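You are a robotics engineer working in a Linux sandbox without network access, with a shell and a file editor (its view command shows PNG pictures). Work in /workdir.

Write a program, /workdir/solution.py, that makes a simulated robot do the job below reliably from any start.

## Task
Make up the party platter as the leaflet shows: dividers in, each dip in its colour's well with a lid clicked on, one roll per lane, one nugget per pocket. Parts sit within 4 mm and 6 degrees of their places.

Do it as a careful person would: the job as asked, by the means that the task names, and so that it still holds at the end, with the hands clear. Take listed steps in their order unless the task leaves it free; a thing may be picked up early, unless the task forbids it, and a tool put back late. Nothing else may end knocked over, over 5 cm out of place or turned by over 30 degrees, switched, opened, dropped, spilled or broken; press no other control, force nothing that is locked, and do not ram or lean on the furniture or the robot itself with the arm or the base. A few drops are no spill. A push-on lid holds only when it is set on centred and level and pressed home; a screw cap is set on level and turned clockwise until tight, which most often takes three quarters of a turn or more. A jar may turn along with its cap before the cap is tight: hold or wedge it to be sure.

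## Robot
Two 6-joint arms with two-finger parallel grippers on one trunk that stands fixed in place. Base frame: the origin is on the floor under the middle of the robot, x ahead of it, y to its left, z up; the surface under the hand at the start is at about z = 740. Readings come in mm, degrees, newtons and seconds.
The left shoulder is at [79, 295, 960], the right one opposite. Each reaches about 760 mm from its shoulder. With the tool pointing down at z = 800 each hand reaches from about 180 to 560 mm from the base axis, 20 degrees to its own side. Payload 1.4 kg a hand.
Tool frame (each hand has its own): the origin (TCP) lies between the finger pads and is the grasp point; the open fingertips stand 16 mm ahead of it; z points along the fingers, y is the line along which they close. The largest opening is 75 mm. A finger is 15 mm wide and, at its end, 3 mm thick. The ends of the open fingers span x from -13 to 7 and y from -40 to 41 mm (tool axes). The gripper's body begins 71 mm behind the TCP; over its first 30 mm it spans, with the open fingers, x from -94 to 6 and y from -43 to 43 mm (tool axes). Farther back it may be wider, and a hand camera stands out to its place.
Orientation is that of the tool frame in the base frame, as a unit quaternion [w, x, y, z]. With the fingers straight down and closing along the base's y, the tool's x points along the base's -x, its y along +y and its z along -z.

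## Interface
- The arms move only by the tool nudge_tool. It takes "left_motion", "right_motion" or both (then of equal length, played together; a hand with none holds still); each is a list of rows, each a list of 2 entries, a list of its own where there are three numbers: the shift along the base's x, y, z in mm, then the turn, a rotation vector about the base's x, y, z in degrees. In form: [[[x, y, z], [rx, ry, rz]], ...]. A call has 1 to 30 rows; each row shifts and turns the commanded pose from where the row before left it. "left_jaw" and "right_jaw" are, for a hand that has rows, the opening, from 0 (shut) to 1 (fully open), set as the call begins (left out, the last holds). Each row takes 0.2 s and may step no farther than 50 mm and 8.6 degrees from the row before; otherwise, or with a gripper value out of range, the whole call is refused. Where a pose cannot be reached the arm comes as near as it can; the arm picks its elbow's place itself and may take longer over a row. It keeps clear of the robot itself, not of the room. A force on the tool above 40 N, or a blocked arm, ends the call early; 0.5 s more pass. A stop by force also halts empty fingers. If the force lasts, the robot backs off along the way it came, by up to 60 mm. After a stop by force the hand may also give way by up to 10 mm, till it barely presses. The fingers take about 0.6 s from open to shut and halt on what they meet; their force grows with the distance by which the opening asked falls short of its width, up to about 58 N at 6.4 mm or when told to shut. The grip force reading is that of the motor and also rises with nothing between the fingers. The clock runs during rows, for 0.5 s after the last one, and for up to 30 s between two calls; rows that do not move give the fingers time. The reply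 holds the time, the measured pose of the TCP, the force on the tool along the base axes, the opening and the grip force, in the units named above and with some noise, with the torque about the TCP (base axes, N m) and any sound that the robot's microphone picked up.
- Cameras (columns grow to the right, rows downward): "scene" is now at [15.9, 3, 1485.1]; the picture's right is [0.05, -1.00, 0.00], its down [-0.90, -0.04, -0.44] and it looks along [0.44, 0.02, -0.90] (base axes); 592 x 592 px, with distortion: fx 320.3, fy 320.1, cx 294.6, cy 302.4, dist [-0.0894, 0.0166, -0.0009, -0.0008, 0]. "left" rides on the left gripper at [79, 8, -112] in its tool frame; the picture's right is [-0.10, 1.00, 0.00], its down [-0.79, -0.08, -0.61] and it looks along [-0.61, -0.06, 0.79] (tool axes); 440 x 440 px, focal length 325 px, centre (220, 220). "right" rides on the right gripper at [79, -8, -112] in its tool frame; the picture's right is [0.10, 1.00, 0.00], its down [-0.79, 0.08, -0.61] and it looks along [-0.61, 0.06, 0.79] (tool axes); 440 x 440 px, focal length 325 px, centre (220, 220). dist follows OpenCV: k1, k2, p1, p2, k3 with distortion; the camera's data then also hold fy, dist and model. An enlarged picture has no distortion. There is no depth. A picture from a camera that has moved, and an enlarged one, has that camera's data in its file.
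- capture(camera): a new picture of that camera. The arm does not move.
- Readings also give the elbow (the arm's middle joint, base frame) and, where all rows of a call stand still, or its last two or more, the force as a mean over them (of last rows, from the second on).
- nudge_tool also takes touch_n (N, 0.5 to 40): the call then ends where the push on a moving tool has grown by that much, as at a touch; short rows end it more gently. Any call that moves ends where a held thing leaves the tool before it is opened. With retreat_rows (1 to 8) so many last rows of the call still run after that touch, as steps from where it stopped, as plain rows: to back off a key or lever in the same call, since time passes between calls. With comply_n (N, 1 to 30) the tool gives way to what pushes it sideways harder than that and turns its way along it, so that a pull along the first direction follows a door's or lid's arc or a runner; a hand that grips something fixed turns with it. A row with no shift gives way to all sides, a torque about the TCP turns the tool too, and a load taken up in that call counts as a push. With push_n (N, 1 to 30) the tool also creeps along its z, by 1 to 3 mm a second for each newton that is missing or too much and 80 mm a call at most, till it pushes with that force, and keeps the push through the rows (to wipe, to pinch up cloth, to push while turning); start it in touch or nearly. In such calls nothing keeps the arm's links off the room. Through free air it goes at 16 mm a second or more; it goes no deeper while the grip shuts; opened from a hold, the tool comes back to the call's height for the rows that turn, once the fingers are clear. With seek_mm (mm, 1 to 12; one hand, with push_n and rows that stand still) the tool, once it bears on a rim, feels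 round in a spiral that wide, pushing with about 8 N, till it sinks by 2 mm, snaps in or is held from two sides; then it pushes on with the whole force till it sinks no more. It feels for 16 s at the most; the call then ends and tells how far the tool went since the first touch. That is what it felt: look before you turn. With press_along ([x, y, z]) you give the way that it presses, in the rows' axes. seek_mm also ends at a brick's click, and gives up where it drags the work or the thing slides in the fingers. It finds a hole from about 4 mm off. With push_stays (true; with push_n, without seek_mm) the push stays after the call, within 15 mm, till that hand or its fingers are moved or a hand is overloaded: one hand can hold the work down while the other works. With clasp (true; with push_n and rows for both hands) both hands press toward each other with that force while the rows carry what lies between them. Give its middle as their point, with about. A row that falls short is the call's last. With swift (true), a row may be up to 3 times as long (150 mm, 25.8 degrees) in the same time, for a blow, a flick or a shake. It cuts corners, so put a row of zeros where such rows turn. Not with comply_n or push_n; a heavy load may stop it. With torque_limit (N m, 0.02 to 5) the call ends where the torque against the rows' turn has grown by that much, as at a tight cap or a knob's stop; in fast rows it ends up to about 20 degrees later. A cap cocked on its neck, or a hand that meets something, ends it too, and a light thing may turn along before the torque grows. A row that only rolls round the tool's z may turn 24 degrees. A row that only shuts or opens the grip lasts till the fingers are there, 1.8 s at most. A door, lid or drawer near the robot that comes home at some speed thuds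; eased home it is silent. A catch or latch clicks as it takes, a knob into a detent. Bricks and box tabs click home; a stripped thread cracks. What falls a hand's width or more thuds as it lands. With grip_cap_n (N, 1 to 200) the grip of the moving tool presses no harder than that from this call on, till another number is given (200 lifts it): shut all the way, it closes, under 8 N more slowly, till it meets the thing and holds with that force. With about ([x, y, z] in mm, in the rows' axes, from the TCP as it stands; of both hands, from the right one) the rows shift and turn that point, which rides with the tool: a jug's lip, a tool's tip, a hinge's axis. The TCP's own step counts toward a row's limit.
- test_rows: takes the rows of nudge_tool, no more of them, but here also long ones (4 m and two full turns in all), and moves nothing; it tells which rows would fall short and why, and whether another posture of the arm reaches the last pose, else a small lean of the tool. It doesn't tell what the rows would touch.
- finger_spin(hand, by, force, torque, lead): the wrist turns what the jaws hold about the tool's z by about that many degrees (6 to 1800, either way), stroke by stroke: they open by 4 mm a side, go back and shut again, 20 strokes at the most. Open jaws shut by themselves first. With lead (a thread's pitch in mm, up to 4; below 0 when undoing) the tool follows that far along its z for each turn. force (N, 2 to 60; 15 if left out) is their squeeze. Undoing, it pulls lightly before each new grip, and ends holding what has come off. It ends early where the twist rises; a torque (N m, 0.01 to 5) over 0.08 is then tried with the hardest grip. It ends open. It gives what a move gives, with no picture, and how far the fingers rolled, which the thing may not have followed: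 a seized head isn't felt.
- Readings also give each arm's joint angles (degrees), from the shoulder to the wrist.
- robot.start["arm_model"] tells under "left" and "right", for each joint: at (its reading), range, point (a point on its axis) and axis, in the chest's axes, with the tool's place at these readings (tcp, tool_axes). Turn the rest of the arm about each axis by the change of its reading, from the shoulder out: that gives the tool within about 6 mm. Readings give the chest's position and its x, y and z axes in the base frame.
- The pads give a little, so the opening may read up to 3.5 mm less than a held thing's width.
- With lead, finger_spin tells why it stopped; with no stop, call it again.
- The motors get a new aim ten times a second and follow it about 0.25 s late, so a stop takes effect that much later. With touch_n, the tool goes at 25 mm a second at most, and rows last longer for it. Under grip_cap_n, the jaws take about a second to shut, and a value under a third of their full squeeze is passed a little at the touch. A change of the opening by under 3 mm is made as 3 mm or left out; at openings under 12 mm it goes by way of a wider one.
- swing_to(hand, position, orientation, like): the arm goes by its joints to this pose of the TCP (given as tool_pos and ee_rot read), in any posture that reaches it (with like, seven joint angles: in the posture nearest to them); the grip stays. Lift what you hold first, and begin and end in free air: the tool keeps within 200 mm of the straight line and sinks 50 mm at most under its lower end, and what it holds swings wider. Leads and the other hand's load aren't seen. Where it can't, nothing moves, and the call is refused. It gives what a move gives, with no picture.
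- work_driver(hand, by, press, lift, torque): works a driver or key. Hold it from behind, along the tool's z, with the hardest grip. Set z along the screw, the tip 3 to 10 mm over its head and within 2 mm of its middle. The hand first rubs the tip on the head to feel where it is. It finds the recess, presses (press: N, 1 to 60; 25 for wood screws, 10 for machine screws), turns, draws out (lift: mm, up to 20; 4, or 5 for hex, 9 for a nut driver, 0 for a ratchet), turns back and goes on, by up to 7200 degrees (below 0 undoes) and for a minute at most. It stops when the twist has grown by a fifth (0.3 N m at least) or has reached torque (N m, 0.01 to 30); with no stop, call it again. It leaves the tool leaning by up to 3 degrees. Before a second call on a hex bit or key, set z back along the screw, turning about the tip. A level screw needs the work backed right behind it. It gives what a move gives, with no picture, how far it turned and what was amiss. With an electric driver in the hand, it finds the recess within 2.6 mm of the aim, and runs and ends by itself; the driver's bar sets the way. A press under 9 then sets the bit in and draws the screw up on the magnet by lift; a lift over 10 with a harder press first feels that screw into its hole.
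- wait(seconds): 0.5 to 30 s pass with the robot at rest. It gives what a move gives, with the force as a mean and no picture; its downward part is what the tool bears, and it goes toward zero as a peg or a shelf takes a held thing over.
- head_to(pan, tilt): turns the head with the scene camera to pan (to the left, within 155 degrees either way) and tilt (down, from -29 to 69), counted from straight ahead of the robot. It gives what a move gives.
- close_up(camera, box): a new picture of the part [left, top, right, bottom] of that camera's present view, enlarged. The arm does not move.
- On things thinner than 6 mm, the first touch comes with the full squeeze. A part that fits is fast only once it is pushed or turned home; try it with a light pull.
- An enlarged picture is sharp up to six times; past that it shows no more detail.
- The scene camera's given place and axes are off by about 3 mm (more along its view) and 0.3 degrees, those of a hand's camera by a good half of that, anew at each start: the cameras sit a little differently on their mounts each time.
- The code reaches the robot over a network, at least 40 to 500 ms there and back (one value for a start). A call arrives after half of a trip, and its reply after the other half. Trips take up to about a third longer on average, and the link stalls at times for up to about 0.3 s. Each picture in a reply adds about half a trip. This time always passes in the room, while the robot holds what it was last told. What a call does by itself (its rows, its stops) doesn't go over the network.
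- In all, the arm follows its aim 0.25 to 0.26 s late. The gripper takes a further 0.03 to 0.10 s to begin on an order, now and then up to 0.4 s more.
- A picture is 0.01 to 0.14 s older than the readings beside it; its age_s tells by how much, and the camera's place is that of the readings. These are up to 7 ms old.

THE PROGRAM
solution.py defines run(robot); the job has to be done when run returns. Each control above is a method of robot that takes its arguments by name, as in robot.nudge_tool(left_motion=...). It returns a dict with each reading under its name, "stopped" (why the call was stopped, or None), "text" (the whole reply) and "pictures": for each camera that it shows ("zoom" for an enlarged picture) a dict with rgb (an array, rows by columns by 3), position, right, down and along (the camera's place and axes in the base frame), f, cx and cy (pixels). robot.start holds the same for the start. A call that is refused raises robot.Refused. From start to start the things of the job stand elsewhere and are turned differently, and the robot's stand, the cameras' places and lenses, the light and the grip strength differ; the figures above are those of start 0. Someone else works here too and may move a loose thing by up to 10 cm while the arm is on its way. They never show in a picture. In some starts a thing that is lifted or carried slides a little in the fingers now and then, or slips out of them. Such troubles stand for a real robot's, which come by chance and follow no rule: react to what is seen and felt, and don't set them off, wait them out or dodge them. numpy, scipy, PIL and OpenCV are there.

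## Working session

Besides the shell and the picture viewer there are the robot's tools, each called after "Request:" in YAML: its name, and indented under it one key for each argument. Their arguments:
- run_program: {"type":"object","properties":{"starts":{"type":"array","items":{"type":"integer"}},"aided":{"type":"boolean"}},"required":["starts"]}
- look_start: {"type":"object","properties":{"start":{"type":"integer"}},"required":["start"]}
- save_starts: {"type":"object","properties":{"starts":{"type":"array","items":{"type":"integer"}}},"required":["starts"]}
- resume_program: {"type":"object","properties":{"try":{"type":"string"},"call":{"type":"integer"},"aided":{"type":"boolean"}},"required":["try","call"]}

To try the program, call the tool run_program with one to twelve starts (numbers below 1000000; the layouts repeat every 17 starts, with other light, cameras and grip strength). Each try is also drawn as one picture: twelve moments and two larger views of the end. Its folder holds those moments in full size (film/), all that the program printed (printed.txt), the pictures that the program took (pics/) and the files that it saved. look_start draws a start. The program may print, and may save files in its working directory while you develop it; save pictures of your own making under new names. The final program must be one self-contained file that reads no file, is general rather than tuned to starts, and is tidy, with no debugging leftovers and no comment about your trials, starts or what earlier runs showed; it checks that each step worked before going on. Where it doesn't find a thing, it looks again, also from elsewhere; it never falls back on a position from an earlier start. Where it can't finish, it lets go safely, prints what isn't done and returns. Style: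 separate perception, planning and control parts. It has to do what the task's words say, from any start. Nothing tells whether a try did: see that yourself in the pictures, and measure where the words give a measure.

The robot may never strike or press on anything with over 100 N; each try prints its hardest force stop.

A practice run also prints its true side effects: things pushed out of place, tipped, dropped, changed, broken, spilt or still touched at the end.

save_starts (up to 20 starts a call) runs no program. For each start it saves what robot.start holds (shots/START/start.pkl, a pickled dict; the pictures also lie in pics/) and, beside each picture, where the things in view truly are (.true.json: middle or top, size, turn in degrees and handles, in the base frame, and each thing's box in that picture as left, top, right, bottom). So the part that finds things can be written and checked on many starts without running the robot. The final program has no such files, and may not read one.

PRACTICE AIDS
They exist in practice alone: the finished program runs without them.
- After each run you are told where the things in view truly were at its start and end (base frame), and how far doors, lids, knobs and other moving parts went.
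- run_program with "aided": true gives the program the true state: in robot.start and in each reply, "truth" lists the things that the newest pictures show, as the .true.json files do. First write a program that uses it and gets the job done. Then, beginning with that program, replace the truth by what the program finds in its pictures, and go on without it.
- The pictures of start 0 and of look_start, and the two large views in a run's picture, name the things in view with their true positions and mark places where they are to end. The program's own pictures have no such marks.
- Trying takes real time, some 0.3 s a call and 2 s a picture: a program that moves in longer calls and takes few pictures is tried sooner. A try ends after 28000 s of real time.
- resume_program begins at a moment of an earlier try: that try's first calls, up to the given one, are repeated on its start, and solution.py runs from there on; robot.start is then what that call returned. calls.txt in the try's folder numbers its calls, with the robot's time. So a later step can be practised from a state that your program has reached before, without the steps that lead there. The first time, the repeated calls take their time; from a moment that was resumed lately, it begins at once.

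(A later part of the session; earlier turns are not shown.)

```bash
cd /workdir && cat src/60* src/65*
```

```text
# ======================================================================================
# Perception: what is known of the table
# ======================================================================================

def within(pose, half, points):
    return outside_box(apply(inverse(pose), points), half) < 0


# For each kind: the least score of its outline in a search, and the least share of its edges that must be found.
CONVINCING = {DIVIDER: (0.6, 0.7), CUP: (0.35, 0.45), LID: (0.35, 0.55), ROLL: (0.8, 0.6), NUGGET: (0.8, 0.78)}


def convincing(kind, fit, leniency=0.0):
    least = 0.82 if fallen(kind, fit.pose) else CONVINCING[kind][1]
    return fit.visible >= 16 and fit.share > least * (1 - leniency)


class Table:
    """The platter, the boards, the leaflet and every part that has been found."""
    MANY_POINTS = 30

    def __init__(self, calibration):
        self.calibration = calibration
        self.boards, self.leaflet, self.clips, self.parts = [], None, [], []
        self.false_leads = []      # where a part seemed to be, but a closer look did not find it
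        self.places = [Place.at(kind, spot) for kind, spots in LEAFLET_STEPS for spot in spots]

    # ---- where things are

    @property
    def platter(self):
        return self.calibration.platter()

    def goal(self, place):
        return self.platter @ place.pose

    def on_platter(self, pose):
        return bool(within(self.platter, PLATTER_HALF, pose[:3, 3]))

    def on_table(self, pose):
        """The table's near edge runs just short of the boards."""
        return pose[0, 3] > min(board[0, 3] for board in self.boards) - BOARD_HALF[0] - 25

    def parts_of(self, kind):
        return [part for part in self.parts if part.kind is kind]

    def places_of(self, kind):
        return [place for place in self.places if place.kind is kind]

    def ground(self, points):
        """The height of the table, a board or the platter at some points."""
        on_board = np.any([within(board, BOARD_HALF, points) for board in self.boards], 0)
        relief = platter_relief(apply(inverse(self.platter), points))
        return TABLE + np.where(relief > 0, relief, BOARD * on_board)

    def rings(self):
        return [apply(self.platter, circle(16) * RING_OUTER + (*well, RING_TOP)) for well in WELLS]

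    def suits(self, part, place):
        if part.kind is CUP:
            return place is min(self.places_of(CUP), key=lambda well: abs(wrap(well.hue - part.hue)))
        return part.kind is place.kind

    def miss(self, part, place):
        """How far a part is from a place: in mm and in degrees."""
        off = inverse(self.goal(place)) @ part.pose
        turn = 0.0 if part.kind.round else abs(wrap(heading(off), 180))
        pitch = np.arcsin(min(abs(off[2, 0]), 1)) / DEG
        rise = max(off[2, 3] + abs(off[2, 0]) * DIVIDER.half[0] * (part.kind is DIVIDER), 0)
        return float(np.hypot(norm(off[:2, 3]), rise)), float(np.hypot(turn, slant(off) if part.kind.round else pitch))

    def occupant(self, place):
        """The part that lies at a place, however badly."""
        near = [part for part in self.parts_of(place.kind) if self.miss(part, place)[0] < 19]
        return min(near, key=lambda part: self.miss(part, place)[0], default=None)

    def settled(self, part):
        return any(self.occupant(place) is part and self.suits(part, place) for place in self.places_of(part.kind))

    def blocker(self, place):
        """The part that lies at a place or reaches into it."""
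        def intrudes(part):
            points = apply(inverse(self.goal(place)) @ part.pose, surface(-0.8 * part.kind.half, 0.8 * part.kind.half, 6))
            return (outside_box(points, place.kind.half, min(place.kind.half[:2])) < 0).any() and not self.settled(part)

        return self.occupant(place) or next(filter(intrudes, self.parts), None)

    def stacked(self, part, kind):
        """The lid on a cup, or the cup under a lid."""
        return next((other for other in self.parts_of(kind) if {kind, part.kind} == {CUP, LID}
                     and norm((other.centre - part.centre)[:2]) < 19), None)

    def board_beside(self, kind, pose):
        """The side, 1 or -1, on which a roll on the table lies along a board's edge; else 0."""
        lines = np.array([[(x, y, 0) for x in range(-40, 41, 20)] for y in (-20, 0, 20)])
        right, under, left = self.ground(apply(frame(pose[:3, 3], rz(heading(pose))), lines)) - TABLE
        return 0 if kind is not ROLL or under.any() else int(np.median(left) == BOARD) - int(np.median(right) == BOARD)

    def resting(self, kind, pose):
        """The pose in which a part would lie still where it is, and the doubt about that."""
        level, side = frame(pose[:3, 3], rz(heading(pose))), self.board_beside(kind, pose)
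        if side:
            return self.on_edge(kind, pose, side * ROLL_LEAN / 2)[0], spread([5, 5, 1], [1, 1, 9])
        for place in self.places_of(kind):
            way = self.goal(place)[:3, 3] - pose[:3, 3]
            if norm(way[:2]) < 15:
                height, tilt = {DIVIDER: (6, [1, 3]), LID: (2, [4, 4])}.get(kind, (0.7, [2, 2]))
                return shifted(level, UP * way[2]), spread([4, 4, height], [*tilt, 8])
        sole = apply(level, circle(72) * [*kind.sole, 0])
        heights = self.ground(sole)
        plane = linprog([0, 0, 1], A_ub=-np.c_[sole[:, :2] - pose[:2, 3], np.ones(72)], b_ub=-heights,
                        bounds=[(-0.4, 0.4), (-0.4, 0.4), (None, None)]).x
        centre = np.r_[pose[:2, 3], plane[2] + kind.half[2]]
        firm = self.ground((sole + pose[:3, 3]) / 2).min() > heights.max() - 1
        height, tilt = (0.5, 25 / kind.half[0]) if firm else (1.5, 5.0)
        tipped = rot(np.arctan([plane[1], -plane[0], 0]) / DEG)
        return frame(centre, tipped @ level[:3, :3]), spread([5, 5, height], [tilt, tilt, 9])

    def propped(self, kind, pose, angle):
        """The same for a part that leans at some angle on a step beside it."""
        level = frame(pose[:3, 3], rz(heading(pose)))
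        around = circle(72) * (kind.half + 9) @ level[:3, :3].T
        heights = self.ground(pose[:3, 3] + around)
        R = rot(np.cross(unit((heights - heights.mean()) @ around), UP) * angle) @ level[:3, :3]
        return frame((*pose[:2, 3], heights.min() - (kind.hull @ R[2]).min()), R), spread([5, 5, 1.5], [6, 6, 9])

    def on_edge(self, kind, pose, angle):
        """The same for a part that has rolled onto its long edge or its side."""
        R = rz(heading(pose)) @ rx(angle)
        return frame((*pose[:2, 3], self.ground(pose[:3, 3]) - (kind.hull @ R[2]).min()), R), spread([5, 5, 1.5], [8, 8, 9])

    # ---- the platter in a picture

    def sight(self, view):
        """Finds the platter in a view near where it is expected, and calibrates on it."""
        mask = view.covered.copy()
        for part in self.parts:
            view.cover(mask, part.corners, 1.5)
        expected, doubt = self.platter, self.calibration.doubt(view)
        wide = np.trace(doubt[:2, :2]) > 3 ** 2
        start = align_rings(view, expected) if wide and view.camera != "scene" else None
        fit = fit_platter(view, expected, doubt, mask, start, wide)
        if fit.share < 0.85 and not wide:
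            looser = doubt + spread([4, 4, 0], [0, 0, 1])
            nudged = max((fit_platter(view, expected, looser, mask, shifted(expected, shift))
                          for shift in combinations((-5, 0, 5), (-5, 0, 5), [0]).T), key=lambda fit: fit.matched)
            if nudged.matched > 1.2 * fit.matched and nudged.share > 0.7 and nudged.visible >= self.MANY_POINTS:
                self.calibration.loosen_platter(4, 1)
                fit, doubt = nudged, looser
        if fit.visible < self.MANY_POINTS or fit.share < 0.55:
            return False
        self.calibration.update(view, expected, doubt, fit)
        self.carry_along(expected)
        return True

    def sight_all(self, views):
        """Those of some views that show the platter, all placed to suit what they tell together."""
        found = [(view, inverse(self.platter) @ view.pose) for view in views if self.sight(view)]
        for view, relative in found:
            view.pose = self.platter @ relative
        return [view for view, _ in found]

    def carry_along(self, old_platter):
        for part in self.parts:
            if within(old_platter, PLATTER_HALF, part.centre):
                part.pose = self.platter @ inverse(old_platter) @ part.pose

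    def read_ring_colours(self, view):
        for place in self.places_of(CUP):
            ring = circle(24) * (RING_INNER + RING_OUTER) / 2 + (*place.pose[:2, 3], RING_TOP)
            place.hue = hue_at(view, apply(self.platter, ring))

    # ---- the parts in a picture

    def hiding(self, view, part):
        """The mask of what hides a part or looks like it."""
        lifted = part.corners[:, 2].min() > TABLE + RIM_TOP + 10
        mask, kind = (view.covered_by_robot if lifted else view.covered).copy(), part.kind
        for other in self.parts:
            nearer = view.local(other.centre)[2] < view.local(part.centre)[2] and other.corners[:, 2].max() > part.centre[2]
            alike = other.kind is kind or kind.food and (other.kind.food or other.kind is CUP)
            if other is not part and (alike or nearer) and other is not self.stacked(part, other.kind):
                view.cover(mask, other.corners, 1.5)
        for side in (-1, 1) if kind is DIVIDER else ():
            view.cover(mask, apply(self.platter, box((-3.2, -170, 0), (0, 170, RIM_TOP)) * [side, 1, 1] + [side * 125, 0, 0]))
        for ring in self.rings() if kind.food else ():
            view.cover(mask, ring)
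        return mask

    def locate(self, part, views, reach=6.0, likely=None):
        """Fits a part that lies at rest near its known pose; a likely pose stands if it fits nearly as well."""
        masks = [(view, self.hiding(view, part)) for view in views]

        def fit_lying(lie, *how, shape=part.kind, step=180 if part.kind is NUGGET else 360):
            fits = []
            for turn in range(0, 360, step):
                first = fit_part(shape, masks, *lie(part.kind, turned(part.pose, turn), *how), reach=reach)
                fits.append(fit_part(shape, masks, *lie(part.kind, first.pose, *how), first.pose, reach / 2))
            return max(fits, key=lambda fit: fit.share)

        best = fit_lying(self.resting)
        if part.kind is NUGGET and best.visible and best.share < 0.85 and not self.on_platter(part.pose):
            for lie, angle in ((self.propped, 14), (self.propped, 32), (self.on_edge, 60), (self.on_edge, -60)):
                fit = fit_lying(lie, angle)
                if fit.share > best.share + 0.08 and slant(fit.pose) > (8 if lie == self.propped else ON_EDGE):
                    best = fit
        if fallen(part.kind, part.pose):
            standing = fit_lying(self.resting, shape=SAUCE)
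            fit = max(fit_lying(self.on_edge, CUP_ON_SIDE, shape=SAUCE, step=30), fit_lying(self.on_edge, 180, shape=SAUCE),
                      key=lambda fit: fit.matched / (fit.visible + 10))
            if fit.share > max(best.share, standing.share * (slant(standing.pose) < 30)) and fallen(CUP, fit.pose):
                return fit
        if likely is None:
            return best
        kept = fit_part(part.kind, masks, likely, spread([0.7, 0.7, 0.5], [0.7, 0.7, 1.5]), reach=2.5)
        return kept if kept.matched > 0.9 * best.matched else best

    def review(self, views, parts):
        """Looks at known parts again; gives those that are plainly not where they were.

        A hand's camera sees them at a slant, so small changes count only in the scene camera's views.
        """
        gone = []
        for part in parts:
            fits = [self.locate(part, [view], likely=part.pose) for view in views
                    if view.clear(view.project(part.corners)).any() and not self.stacked(part, LID)]
            good = [fit for fit in fits if convincing(part.kind, fit, 0.2)]
            if good:
                pose = max(good, key=lambda fit: fit.matched).pose
                if views[0].camera == "scene" or norm(pose[:3, 3] - part.centre) > 3:
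                    part.pose = pose
            elif any(fit.visible >= self.MANY_POINTS for fit in fits):
                gone.append(part)
        return gone

    def forget(self, parts):
        self.parts = [part for part in self.parts if part not in parts]

    def around(self, part, distance):
        return [other for other in self.parts if other is not part and norm(other.centre - part.centre) < distance]

    def missing(self):
        return [kind for kind, _ in LEAFLET_STEPS if len(self.parts_of(kind)) < kind.count]

    def search(self, kind, views, leniency=0.0):
        """Adds the parts of a kind that some views show and that are not yet known."""
        alike = [other.corners for other in self.parts if other.kind is kind or other.kind.food and kind.food]
        self.adopt(kind, [(*guess, view) for view in views for guess in search_parts(view, kind, view.without(alike))], leniency)

    def search_fallen(self, views):
        """The same for cups that have fallen over: any patch of colour that nothing else accounts for may be one."""
        coloured = [part.corners for part in self.parts if part.kind is not LID] + self.rings()
        self.adopt(CUP, [(*guess, view) for view in views for guess in search_patches(view, view.without(coloured))])

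    def adopt(self, kind, guesses, leniency=0.0):
        """Adds the parts that bear a closer look. Each guess is a score, a pose and the view that it comes from."""
        def rank(guess):
            return 0.15 * sum(norm(lead - guess[1][:3, 3]) < 25 for lead in self.false_leads) - guess[0]

        for score, pose, view in sorted(guesses, key=rank):
            if score > CONVINCING[kind][0] * (1 - leniency) and self.on_table(pose) and kind in self.missing():
                drop = self.resting(kind, pose)[0][2, 3] - pose[2, 3]
                part = Part(kind, shifted(pose, (pose[:3, 3] - view.eye) * drop / (pose[2, 3] - view.eye[2])))
                if not self.taken(part) and self.examine(part, view, leniency) and not self.taken(part):
                    self.parts.append(part)

    def examine(self, part, view, leniency):
        """Fits a part to a view near a guess; tells whether it is truly there.

        The ring of an empty well looks much like a cup; only the scene camera sees far enough into it to tell.
        """
        fit = self.locate(part, [view], 9)
        if part.kind is CUP and fit.share < 0.56:
            lying = self.locate(Part(CUP, part.pose @ frame(R=rx(CUP_ON_SIDE))), [view], 9)
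            if lying.visible > 1.5 * self.MANY_POINTS and convincing(CUP, lying):
                fit = lying
        part.pose, part.hue = fit.pose, sauce_hue(view, fit.pose)
        like_ring = part.kind is CUP and self.on_platter(fit.pose) and not fallen(CUP, fit.pose)
        if like_ring and (view.camera != "scene" or hollow(view, fit.pose)):
            return False
        return fit.visible >= self.MANY_POINTS and convincing(part.kind, fit, leniency)

    def taken(self, part):
        """Whether what was found at a pose is already accounted for."""
        rivals = [other for other in self.parts if not (part.kind is LID and other.kind is CUP)]
        return any(within(other.pose, other.kind.half + 4, part.centre) for other in rivals)


class Cameras:
    """Takes pictures, and marks in each what the robot and the leaflet cover."""

    def __init__(self, robot, arms, table):
        self.robot, self.arms, self.table = robot, arms, table
        self.whole_scene = None

    def view(self, camera, picture):
        view = View(picture, self.table.calibration.camera(camera, stated_pose(picture)), camera)
        for arm in self.arms.values():
            if arm.hand == camera:
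                view.cover_hand(view.pose @ inverse(arm.model.mount), arm.gap)
            else:
                view.cover_arm(arm.hand, arm.joints + arm.model.offsets)
        view.cover(view.covered, box(PLATE_LOW, PLATE_HIGH), 3)
        view.covered_by_robot = view.covered.copy()
        if self.table.leaflet is not None:
            view.cover(view.covered, apply(self.table.leaflet, LEAFLET), 4)
        return view

    def capture(self, camera):
        return self.view(camera, self.robot.capture(camera=camera)["pictures"][camera])

    def overview(self):
        self.whole_scene = self.capture("scene")
        return self.whole_scene

    def close_up(self, points):
        uv = self.whole_scene.project(points)
        size = np.array(self.whole_scene.covered.shape[::-1]) - 1
        half = min(np.ptp(uv, axis=0).max(), size.min()) / 2
        middle = np.clip((uv.min(0) + uv.max(0)) / 2, half, size - half)
        reply = self.robot.close_up(camera="scene", box=[int(v) for v in (*(middle - half), *(middle + half))])
        return self.view("scene", reply["pictures"]["zoom"])

    def platter(self):
        return self.close_up(apply(self.table.platter, box((-135, -180, 15), (135, 180, 15))))

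    def sides(self):
        y = self.table.platter[1, 3]
        return [self.close_up(box((160, y + side * 150, TABLE), (far, y + side * 560, TABLE)))
                for side, far in ((1, 820), (-1, 700))]
```

```bash
cd /workdir && cat src/70* src/80* src/30*
```

```text
# ======================================================================================
# Planning: where a hand fits
# ======================================================================================

CARRY_HEIGHT = TABLE + 60      # above everything that lies on the table
HALF_TABLE = 640.0             # the hands stay within this much to either side of the middle between the boards


def finger_points(shut, opened):
    """Points on both fingers, from the pads at one opening to the backs at a wider one."""
    points = []
    for z in (16, 13, 9, 4, -2, -9, -17, -26, -38, -52, -66):
        back = np.interp(z, (-70, -25, 2, 14, 16), (-70, -42, -16, -7, -4))
        front = np.interp(z, (11, 16), (8, 5))
        thickness = np.interp(z, (-66, -53, -30, -5, 11, 16), (24, 22, 13, 4.6, 3, 2))
        xs = np.linspace(back, front, 5)
        points += [(x, side * y, z) for x in xs for side in (-1, 1) for y in (shut / 2 + 1, opened / 2 + thickness)]
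    return np.array(points)


CAMERA_POINTS = np.vstack([lathe((15, -21), (26, -5), (24, 12)), [(0, 0, -26)]])[:, ::-1] * [-1, 1, 1] + [86, 0, -129]
BODY_POINTS = np.vstack([surface((-98, -52, -104), (10, 52, -68), 14), CAMERA_POINTS,
                         lathe((38, -125), (55, -150), (75, -175), (70, -220)) - [WRIST_TO_TCP[0], 0, 0]])


def hand_points(shut, opened):
    return np.vstack([finger_points(shut, opened), BODY_POINTS])


def guarded_points(gap):
    """The edges of the boxes around a hand that the robot keeps clear of its own body."""
    boxes = [((-9, 7), gap / 2 + 3.3, (-20, 16)), ((-52, 6.5), gap / 2 + 13.8, (-51, -22)),
             ((-85, 6), gap / 2 + 24, (-68, -51)), ((-94, 6), 43, (-101, -71))]
    edges = [combinations(xs, (-y, y), np.linspace(*zs, 7)).T for xs, y, zs in boxes]
    return np.vstack(edges + [CAMERA_POINTS])


def strain(model, tools, gap):
    """How awkward some tool poses are for an arm; infinite where it cannot take them."""
    q = model.rough_joints(tools)
    slack = np.nan_to_num(np.minimum(q - JOINT_LOW, JOINT_HIGH - q), nan=-1)
    stretch = 6 * ramp(np.nan_to_num(q[..., 2]), 62, JOINT_LOW[2]) ** 2
    cost = np.where(slack.min(-1) > 0, (ramp(slack, 14, 0) ** 2).sum(-1) + stretch, np.inf)
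    near = np.isfinite(cost) & (tools[..., 0, 3] < PLATE_HIGH[0] + 200)
    points = apply(forward(model.hand, q[near]), guarded_points(gap))
    from_plate = np.linalg.norm(np.maximum(np.maximum(PLATE_LOW - points, points - PLATE_HIGH), 0), axis=-1)
    from_arm = np.linalg.norm((points - shoulder(model.hand))[..., :2], axis=-1) - 62
    room = np.minimum(from_plate, from_arm).min(-1, initial=np.inf)
    cost[near] += np.where(room > 7.5, ramp(room, 20, 7.5) ** 2, np.inf)
    return cost


class Room:
    """A map of how high things reach, in cells of one mm."""
    LOW, HIGH = np.array([60, -760]), np.array([1000, 760])

    def __init__(self, table, without=None):
        self.cells = np.full(self.HIGH - self.LOW, TABLE, np.float32)
        self.widened = {}
        for board in table.boards:
            self.add(apply(board, box((*-BOARD_HALF, 0), (*BOARD_HALF, BOARD))))
        middle = np.mean([board[1, 3] for board in table.boards])
        for side in (-1, 1):
            self.fence(middle + side * HALF_TABLE, side)
        for clip in table.clips:
            self.add(apply(clip, CLIP_RAIL))
        self.add_relief(table.platter, block([*PLATTER_HALF, 0]), platter_relief)
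        self.add_relief(table.leaflet, LEAFLET, lambda points: np.interp(points[..., 0], *LEAFLET[:3, ::2].T, 0, 0)
                        * (abs(points[..., 1]) < LEAFLET[:, 1].max()))
        for part in table.parts:
            if part is not without:
                self.add(part.corners)

    def window(self, points):
        low, high = (np.clip(v[:2], self.LOW, self.HIGH).astype(int) for v in (points.min(0) - 2, points.max(0) + 3))
        (a, b), (c, d) = low - self.LOW, high - self.LOW
        return self.cells[a:c, b:d], low, high

    def add(self, corners):
        cells, low, _ = self.window(corners)
        if cells.size:
            body = np.zeros(cells.shape, np.float32)
            outline = cv2.convexHull((corners[:, 1::-1] - low[::-1]).astype(np.float32))[:, 0]
            fill(body, outline, float(corners[:, 2].max()))
            np.maximum(cells, body, out=cells)

    def fence(self, y, side):
        """Bars everything to one side of a line."""
        self.cells[:, (np.arange(self.LOW[1], self.HIGH[1]) - y) * side > 0] = 2 * TABLE

    def add_relief(self, pose, corners, relief):
        cells, low, high = self.window(apply(pose, corners))
        points = apply(inverse(pose), ground_grid(low + 0.5, high, TABLE, 1))
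        np.maximum(cells, TABLE + relief(points).astype(np.float32), out=cells)

    def height(self, points, margin):
        """The highest thing within a margin of each point."""
        if margin not in self.widened:
            disc = cv2.getStructuringElement(cv2.MORPH_ELLIPSE if margin < 6 else cv2.MORPH_RECT, (2 * margin + 1,) * 2)
            self.widened[margin] = cv2.dilate(self.cells, disc)
        at = (np.clip(points[..., :2], self.LOW, self.HIGH - 1) - self.LOW).astype(int)
        return self.widened[margin][at[..., 0], at[..., 1]]

    def clearance(self, poses, points, margin):
        """How far a body stays above everything, at each of some poses."""
        points = apply(poses, points)
        return (points[..., 2] - self.height(points, margin)).min(-1)


def way_out(tool):
    """The line along which open fingers come and go: upward, clear of the plate, and along their pads."""
    closing = tool[..., :3, 1]
    wish = UP + [0.6, 0, 0] * ramp(apply(tool, [[0, 0, FINGER_TIP]])[..., 0] - PLATE_HIGH[0], 45, 20)
    return unit(wish - closing * (closing * wish).sum(-1, keepdims=True))


def hovering(tool, foot):
    """The pose on the way out at which a part's foot has risen to the carrying height."""
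    way = way_out(tool)
    return shifted(tool, way * np.maximum(CARRY_HEIGHT - foot, 30) / way[..., 2:])


def route(model, room, start, end, points, gap):
    """Joint angles that lead from one posture to another with the hand's points in free air."""
    ends = model.rough_pose(np.array([start, end]))
    count = int(max(norm(difference(*ends)[:3]) / 22, abs(end - start).max() / 5)) + 3
    t = np.linspace(0, 1, count)[:, None]
    direct = model.rough_pose(start + (end - start) * t)
    lowest = apply(direct, points)[..., 2].min(1, keepdims=True)
    floor, bulge = min(lowest[0, 0], lowest[-1, 0]), np.minimum(1.4 * np.sin(np.pi * t), 1)
    inward = (shoulder(model.hand) + [290, 0, 0] - direct[:, :3, 3]) * [1, 1, 0]
    for rise, pull in ((0, 0), (0, 0.15), (35, 0), (35, 0.3), (90, 0), (90, 0.4), (90, 0.8), (160, 0.8)):
        tools = shifted(direct, UP * np.maximum(floor + rise * bulge - lowest, 0) + pull * bulge * inward)
        if np.isfinite(strain(model, tools[1:-1], gap)).all():
            clearance = room.clearance(tools, points, 12)
            if clearance.min() >= min(6, clearance[0], clearance[-1]):
                return model.rough_joints(tools)[1:]
    return None


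def lookout(model, room, target, yaw, tilt=0.0, distance=280.0):
    """A tool pose, as near to the wish as may be, from which the hand's camera sees a point past the fingers."""
    turn, nod, lean, farther = combinations(range(-60, 61, 10), range(-40, 31, 10), (-20, 0, 20), (-0.25, 0, 0.25, 0.5))
    R = pointing(yaw + turn, tilt + nod, lean)
    ahead = model.mount[:3, 3] + np.outer(distance * (1 + farther), model.mount[:3, :3] @ [0, -0.17, 1])
    tools = frame(target - (R @ ahead[..., None])[..., 0], R)
    cost = (turn / 30) ** 2 + (nod / 25) ** 2 + (lean / 20) ** 2 + (farther / 0.25) ** 2 + 2 * strain(model, tools, FULL_GAP)
    points = hand_points(FULL_GAP, FULL_GAP)
    cost[(room.clearance(tools, points, 25) < 20) | (apply(tools, points)[..., 2].min(1) < CARRY_HEIGHT)] = np.inf
    return tools[cost.argmin()] if np.isfinite(cost.min()) else None


# ======================================================================================
# Control: one arm
# ======================================================================================

class Setback(Exception):
    """A step did not go as planned; the job looks again and tries anew."""


class Arm:
    """Moves one arm to true poses, making up for its errors and for the friction in its joints."""
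    STILL = [[0.0, 0.0, 0.0], [0.0, 0.0, 0.0]]
    FRICTION = np.array([0.1, 0.3, 0.1, 0.14, 0.15, 0.14])     # how far a joint's aim leads it while it turns
    CHANCE = np.array([0.3, 0.2, 0.55, 0.55, 0.3, 0.3])        # the share of a joint's miss that will not recur
    JAMMED = 4.0

    def __init__(self, robot, hand, calibration):
        self.robot, self.hand, self.calibration = robot, hand, calibration
        self.reply, self.lead, self.heard = robot.start, np.zeros(6), ""

    @property
    def model(self):
        return self.calibration.arm(self.hand)

    @property
    def joints(self):
        """The joints' readings, refined by that of the tool's position, which is finer."""
        q = np.delete(self.reply[self.hand + "_joint angles"], 2)
        tool, *nudged = forward(self.hand, q + np.vstack([np.zeros(6), np.eye(6) / 10]))[:, :3, 3]
        J = (nudged - tool).T * 10
        return q + J.T @ np.linalg.solve(J @ J.T + 2 * np.eye(3), self.reply[self.hand + "_tool_pos"] - tool)

    @property
    def pose(self):
        return self.model.true_pose(self.joints)

    @property
    def gap(self):
        return float(self.reply[self.hand + "_finger_gap"])

    @property
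    def grips(self):
        return self.gap > 1.2

    @property
    def clicked(self):
        return "snap" in self.heard or "click" in self.heard

    def call(self, rows, **options):
        try:
            self.reply = self.robot.nudge_tool(**{self.hand + "_motion": rows}, **options)
        except self.robot.Refused as refusal:
            raise Setback(f"a move of the {self.hand} arm was refused: {refusal}") from refusal
        self.heard += str(self.reply.get("heard") or "")

    def send(self, rows, gap=None, **options):
        if gap is not None:
            options[self.hand + "_jaw"] = float(np.clip(gap / FULL_GAP, 0, 1))
        for first in range(0, len(rows), 30):
            self.call(rows[first:first + 30], **options)
            if self.reply["stopped"] or "out of reach" in self.reply["text"]:
                self.lead = np.zeros(6)
                raise Setback(f"the {self.hand} arm was stopped: {self.reply['stopped'] or 'out of reach'}")

    def follow(self, path, speed, gap=None, rest=2):
        """Takes the arm through a list of joint angles, at most `speed` mm in a row, and lets it come to rest."""
        if np.isnan(path).any():
            raise Setback(f"the {self.hand} arm does not reach")
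        q, lead = self.joints, self.lead
        aims = [q + lead]
        for target in path:
            lead = lead + ramp(abs(target - q), 0.03, 0.15) * (self.FRICTION * np.sign(target - q) - lead)
            aims += [q + lead] * (len(aims) == 1 and len(path) > 1) + [target + lead]
            q = target
        poses = [forward(self.hand, aims[0])]
        for a, b in zip(aims, aims[1:]):
            shift, turn = np.linalg.norm(difference(forward(self.hand, b), poses[-1]).reshape(2, 3), axis=1)
            count = int(max(shift, turn * 3, turn * speed / 7, abs(b - a)[2] * 7) / speed) + 1
            poses += list(forward(self.hand, np.linspace(a, b, count + 1)[1:]))
        rows = [difference(b, a).reshape(2, 3).tolist() for a, b in zip(poses, poses[1:])]
        self.send(rows + [self.STILL] * rest, gap)
        self.lead = lead + self.CHANCE * np.clip(q - self.joints, -1.5, 1.5)

    def line_to(self, goal):
        """The joint angles along a straight line to a pose."""
        model, here = self.model, self.pose
        way = difference(goal, here)
        count = int(max(norm(way[:3]) / 6, norm(way[3:]) / 2)) + 1
        return np.array([model.joints(changed(here, way * k / count)) for k in range(1, count + 1)])

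    def glide(self, goal, speed=7.0, rest=2):
        self.follow(self.line_to(goal), speed, rest=rest)

    def above(self, goal, way=UP):
        return float((self.pose - goal)[:3, 3] @ way)

    def back_off(self, goal, rest=2):
        """Rises to a pose, even if the command has sunk far beyond what the tool was pressing on."""
        for _ in range(5):
            self.glide(goal, rest=rest)
            if self.above(goal) > -8:
                return
        raise Setback(f"the {self.hand} hand does not come free")

    def come_down(self, goal, way, entry, points, tolerance):
        """Comes down on a pose in stages, each of which makes up for the miss of the one before.

        It passes the height `entry` only once some points of the tool are in line within a tolerance,
        and it stops where the tool is held up. Tells whether it got there.
        """
        for height in (15, 9, 5.5, 3.5, 3, 2.5, 2.5, 2.5, 2.5):
            self.glide(shifted(goal, way * (entry + height)), 7 if height > 10 else 3)
            off = np.cross(apply(self.pose, points) - apply(goal, points), way)
            if height < 4 and np.linalg.norm(off, axis=1).max() < tolerance:
                break
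        for height in np.linspace(entry, 0, int(entry / 7) + 3)[1:]:
            for _ in range(2):
                self.glide(shifted(goal, way * height), 3)
                if self.above(goal, way) < height + (self.JAMMED if height else 1.5):
                    break
            if self.above(goal, way) > height + self.JAMMED:
                return False
        return True

    def set_gap(self, gap):
        self.send([self.STILL] * 6, gap)

    def trim_gap(self, gap):
        """Sets the opening closely; a small change goes by way of a narrower one."""
        if 0.7 < abs(self.gap - gap) < JAW_STEP + 0.5:
            self.set_gap(gap - 2.5 * JAW_STEP)
        if abs(self.gap - gap) > 0.7:
            self.set_gap(gap)

    def shut(self, force):
        self.send([self.STILL] * 9, 0, grip_cap_n=force)

    def push_down(self, force, **options):
        self.call([self.STILL] * 10, push_n=force, press_along=[0, 0, -1], **options)
        self.lead = np.zeros(6)

    def feel_in(self):
        """Feels round for the opening on whose rim the load stands."""
        self.push_down(9, seek_mm=3.5)


# ======================================================================================
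# The platter and its parts
# ======================================================================================

TABLE = 740.0
BOARD, BOARD_HALF = 8.0, np.array([172.5, 128.0])
BOARD_TOP = block([*BOARD_HALF, 0])[[0, 2, 6, 4]] + UP * BOARD
LEAFLET = np.array([(x, y, z) for y in (-210, 210) for x, z in ((0, 0), (150, 262), (190, 0))], float)

# The platter's frame lies on the table under its middle, with y toward the lanes.
PLATTER_HALF = np.array([125.1, 170.0])
FLOOR, RIB_TOP, RING_TOP, RIM_TOP = 6.0, 11.2, 16.4, 26.6
RING_INNER, RING_OUTER = 22.45, 33.95
WELLS = [(x, 0.0) for x in (78.0, 0.0, -78.0)]
SLOTS = [(0.0, 42.4), (0.0, -42.4)]
LANE_PITCH, RIB_SPAN = 39.45, (62.4, 149.1)
LANES = [(k * LANE_PITCH, 106.0) for k in (2.5, 1.5, 0.5, -0.5, -1.5, -2.5)]
POCKETS = [(x, y) for y in (-136.0, -78.0) for x in (78.0, 0.0, -78.0)]
POCKET_HALF = np.array([31.5, 24.5])


def platter_relief(points):
    """The platter's height at points of its own frame."""
    x, y = points[..., 0], points[..., 1]
    rim = outside_box(points, PLATTER_HALF)
    low_walls = (abs(wrap(x, LANE_PITCH)) < 1.7) & (y > RIB_SPAN[0]) & (y < RIB_SPAN[1])
    high_walls = abs(abs(y) - SLOTS[0][1]) < 6
    for pocket in POCKETS:
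        low_walls |= abs(outside_box(points[..., :2] - pocket, POCKET_HALF)) < 1.7
    for well in WELLS:
        high_walls |= abs(np.hypot(x - well[0], y - well[1]) - (RING_INNER + RING_OUTER) / 2) < 6
    return np.select([rim > 0, rim > -3.2, high_walls, low_walls], [0, RIM_TOP, RING_TOP, RIB_TOP], FLOOR)


@dataclass(frozen=True, eq=False)
class Kind:
    """A sort of part. Its frame lies in its middle, with x along its length and z up."""
    name: str
    count: int
    half: np.ndarray
    hull: np.ndarray
    sole: tuple                # half the length and half the width of what it stands on
    grip_force: float
    entry: float               # how high above its place it meets the place's walls
    near_enough: tuple         # how many mm and degrees from its place it may seem to be
    round: bool = False
    outline: np.ndarray = None     # of a piece of food
    give: float = 0.0          # by how much a soft one may be squeezed in the grip

    @property
    def food(self):
        return self.outline is not None


def lathe(*rings, count=16):
    return np.vstack([circle(count) * radius + UP * z for radius, z in rings])


def roll_shape(*half_section):
    section = np.vstack([half_section, np.multiply(half_section, (-1, 1))])
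    return np.vstack([np.c_[np.full(len(section), x), section * size]
                      for x, size in ((-49.8, 0.74), (-45.1, 1), (45.1, 1), (49.8, 0.74))])


# A roll as the fingers meet it, and as it is seen, with its flanks sagging.
ROLL_HULL = roll_shape((0, 11.4), (6.4, 10.7), (10.6, 8.5), (13.3, 5.1), (14.2, 0), (13.3, -5.1), (10.6, -8.5), (6.4, -10.7), (0, -11.4))
ROLL_OUTLINE = roll_shape((4, 10.4), (10.2, 6.7), (15, -1.5), (14.3, -7), (9, -11.4))

# A nugget as it is seen, crumbs and all.
NUGGET_OUTLINE = np.array([
    [4, 0, 11], [-5.5, 3.5, 11], [1, -7, 10.5], [6.5, 6, 9.5], [-13, -1.5, 11.5], [12, -5.5, 10], [-4.5, 11, 9.5],
    [15, 4, 7.5], [7.5, -13, 9], [6.5, 13, 6.5], [-14.5, -7.5, 9], [0.5, -17.5, 6.5], [16.5, 11.5, 4],
    [-20.5, 4, 4], [18.5, -16, 4.5], [-1, 19.5, 3.5], [-17.5, -15.5, 2], [7.5, -18.5, 3], [10.5, 17, 3],
    [25.5, -9, 3], [-9, 17.5, 2.5], [23, 12.5, -1], [-23.5, 3.5, -3], [6.5, 18.5, 2], [-22, -13, 0], [-24, 0, 1],
    [23.5, -11, -7], [-5, 18, -3], [-15.5, -14.5, -10], [23, 9, -8], [5.5, -19, -2], [-22.5, -6.5, -9],
    [24, -10, -8.5], [-9.5, 16, -4.5], [-3.5, -16, -8.5], [21.5, 14.5, -7], [-23, 3, -9], [15, -16, -6],
    [-7.5, -12.5, -11.5], [-13, 3.5, -10], [3, 8, -10.5], [7, -1, -11], [-2.5, 2.5, -11]])
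NUGGET_HULL = NUGGET_OUTLINE * [0.98, 0.93, 0.96]

DIVIDER = Kind("divider", 2, np.array([120, 2, 19.0]), block([120, 2, 19]), (120, 2), 45, 21, (3.8, 3))
CUP = Kind("dip", 3, np.array([25.5, 25.5, 16]), lathe((20, -16), (25.5, 16), count=32), (20, 20), 10, 10.5, (4, 8), round=True)
LID = Kind("lid", 3, np.array([28.7, 28.7, 4.4]), lathe((28.7, -4.4), (28.7, 4.4)), (28, 28), 10, 6, (2.6, 4), round=True)
ROLL = Kind("roll", 6, np.array([50.3, 14.3, 11.5]), ROLL_HULL, (47, 5), 2.5, 9, (3.0, 4.2), outline=ROLL_OUTLINE, give=4.0)
NUGGET = Kind("nugget", 6, np.array([24.3, 17.8, 11]), NUGGET_HULL, (15, 11), 6.5, 7, (2.5, 4.2), outline=NUGGET_OUTLINE)
SAUCE_RADIUS, SAUCE_LEVEL, CUP_LIP = 23.3, 11.0, (24.2, 25.6)
SAUCE = replace(CUP, outline=lathe((18.3, -15.7), (22.6, 11.5), count=60))     # as it shows through a cup's wall
ON_EDGE = 45.0                                     # a part that slants more than this lies on its edge or its side
CUP_ON_SIDE = 80.0                                 # the slant of a cup that has fallen over
ROLL_LEAN = 28.0                                   # a roll beside a board may lean on it by this much, unseen
LID_INNER, LID_OVERLAP = 26.1, 6.0
DIVIDER_RIDGE = 119.4, 2.0, 16.5                   # where a divider's ends and its top edge show
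CLIP_RAIL = box((-110, -8, -19), (110, 8, -6))     # holds the clips in which a divider stands at first

LEAFLET_STEPS = [(DIVIDER, SLOTS), (CUP, WELLS), (LID, WELLS), (ROLL, LANES), (NUGGET, POCKETS)]


def fallen(kind, pose):
    return kind is CUP and slant(pose) > ON_EDGE


def upturned(pose):
    return slant(pose) > 180 - ON_EDGE


@dataclass(eq=False)
class Part:
    kind: Kind
    pose: np.ndarray
    hue: float = 0.0           # of a dip's sauce

    @property
    def centre(self):
        return self.pose[:3, 3]

    @property
    def corners(self):
        return apply(self.pose, self.kind.hull)


@dataclass(eq=False)
class Place:
    """Where the leaflet wants a part, in the platter's frame."""
    kind: Kind
    pose: np.ndarray
    hue: float = 0.0           # of a well's ring
    clicked: bool = False      # the lid at this place has gone home
    balked: bool = False       # it has been pressed in vain
    tries: int = 0

    @classmethod
    def at(cls, kind, spot):
        foot = FLOOR + (2 * CUP.half[2] - LID_OVERLAP if kind is LID else 0)
        return cls(kind, frame((*spot, foot + kind.half[2]), rz(90 if kind is ROLL else 0)))
```

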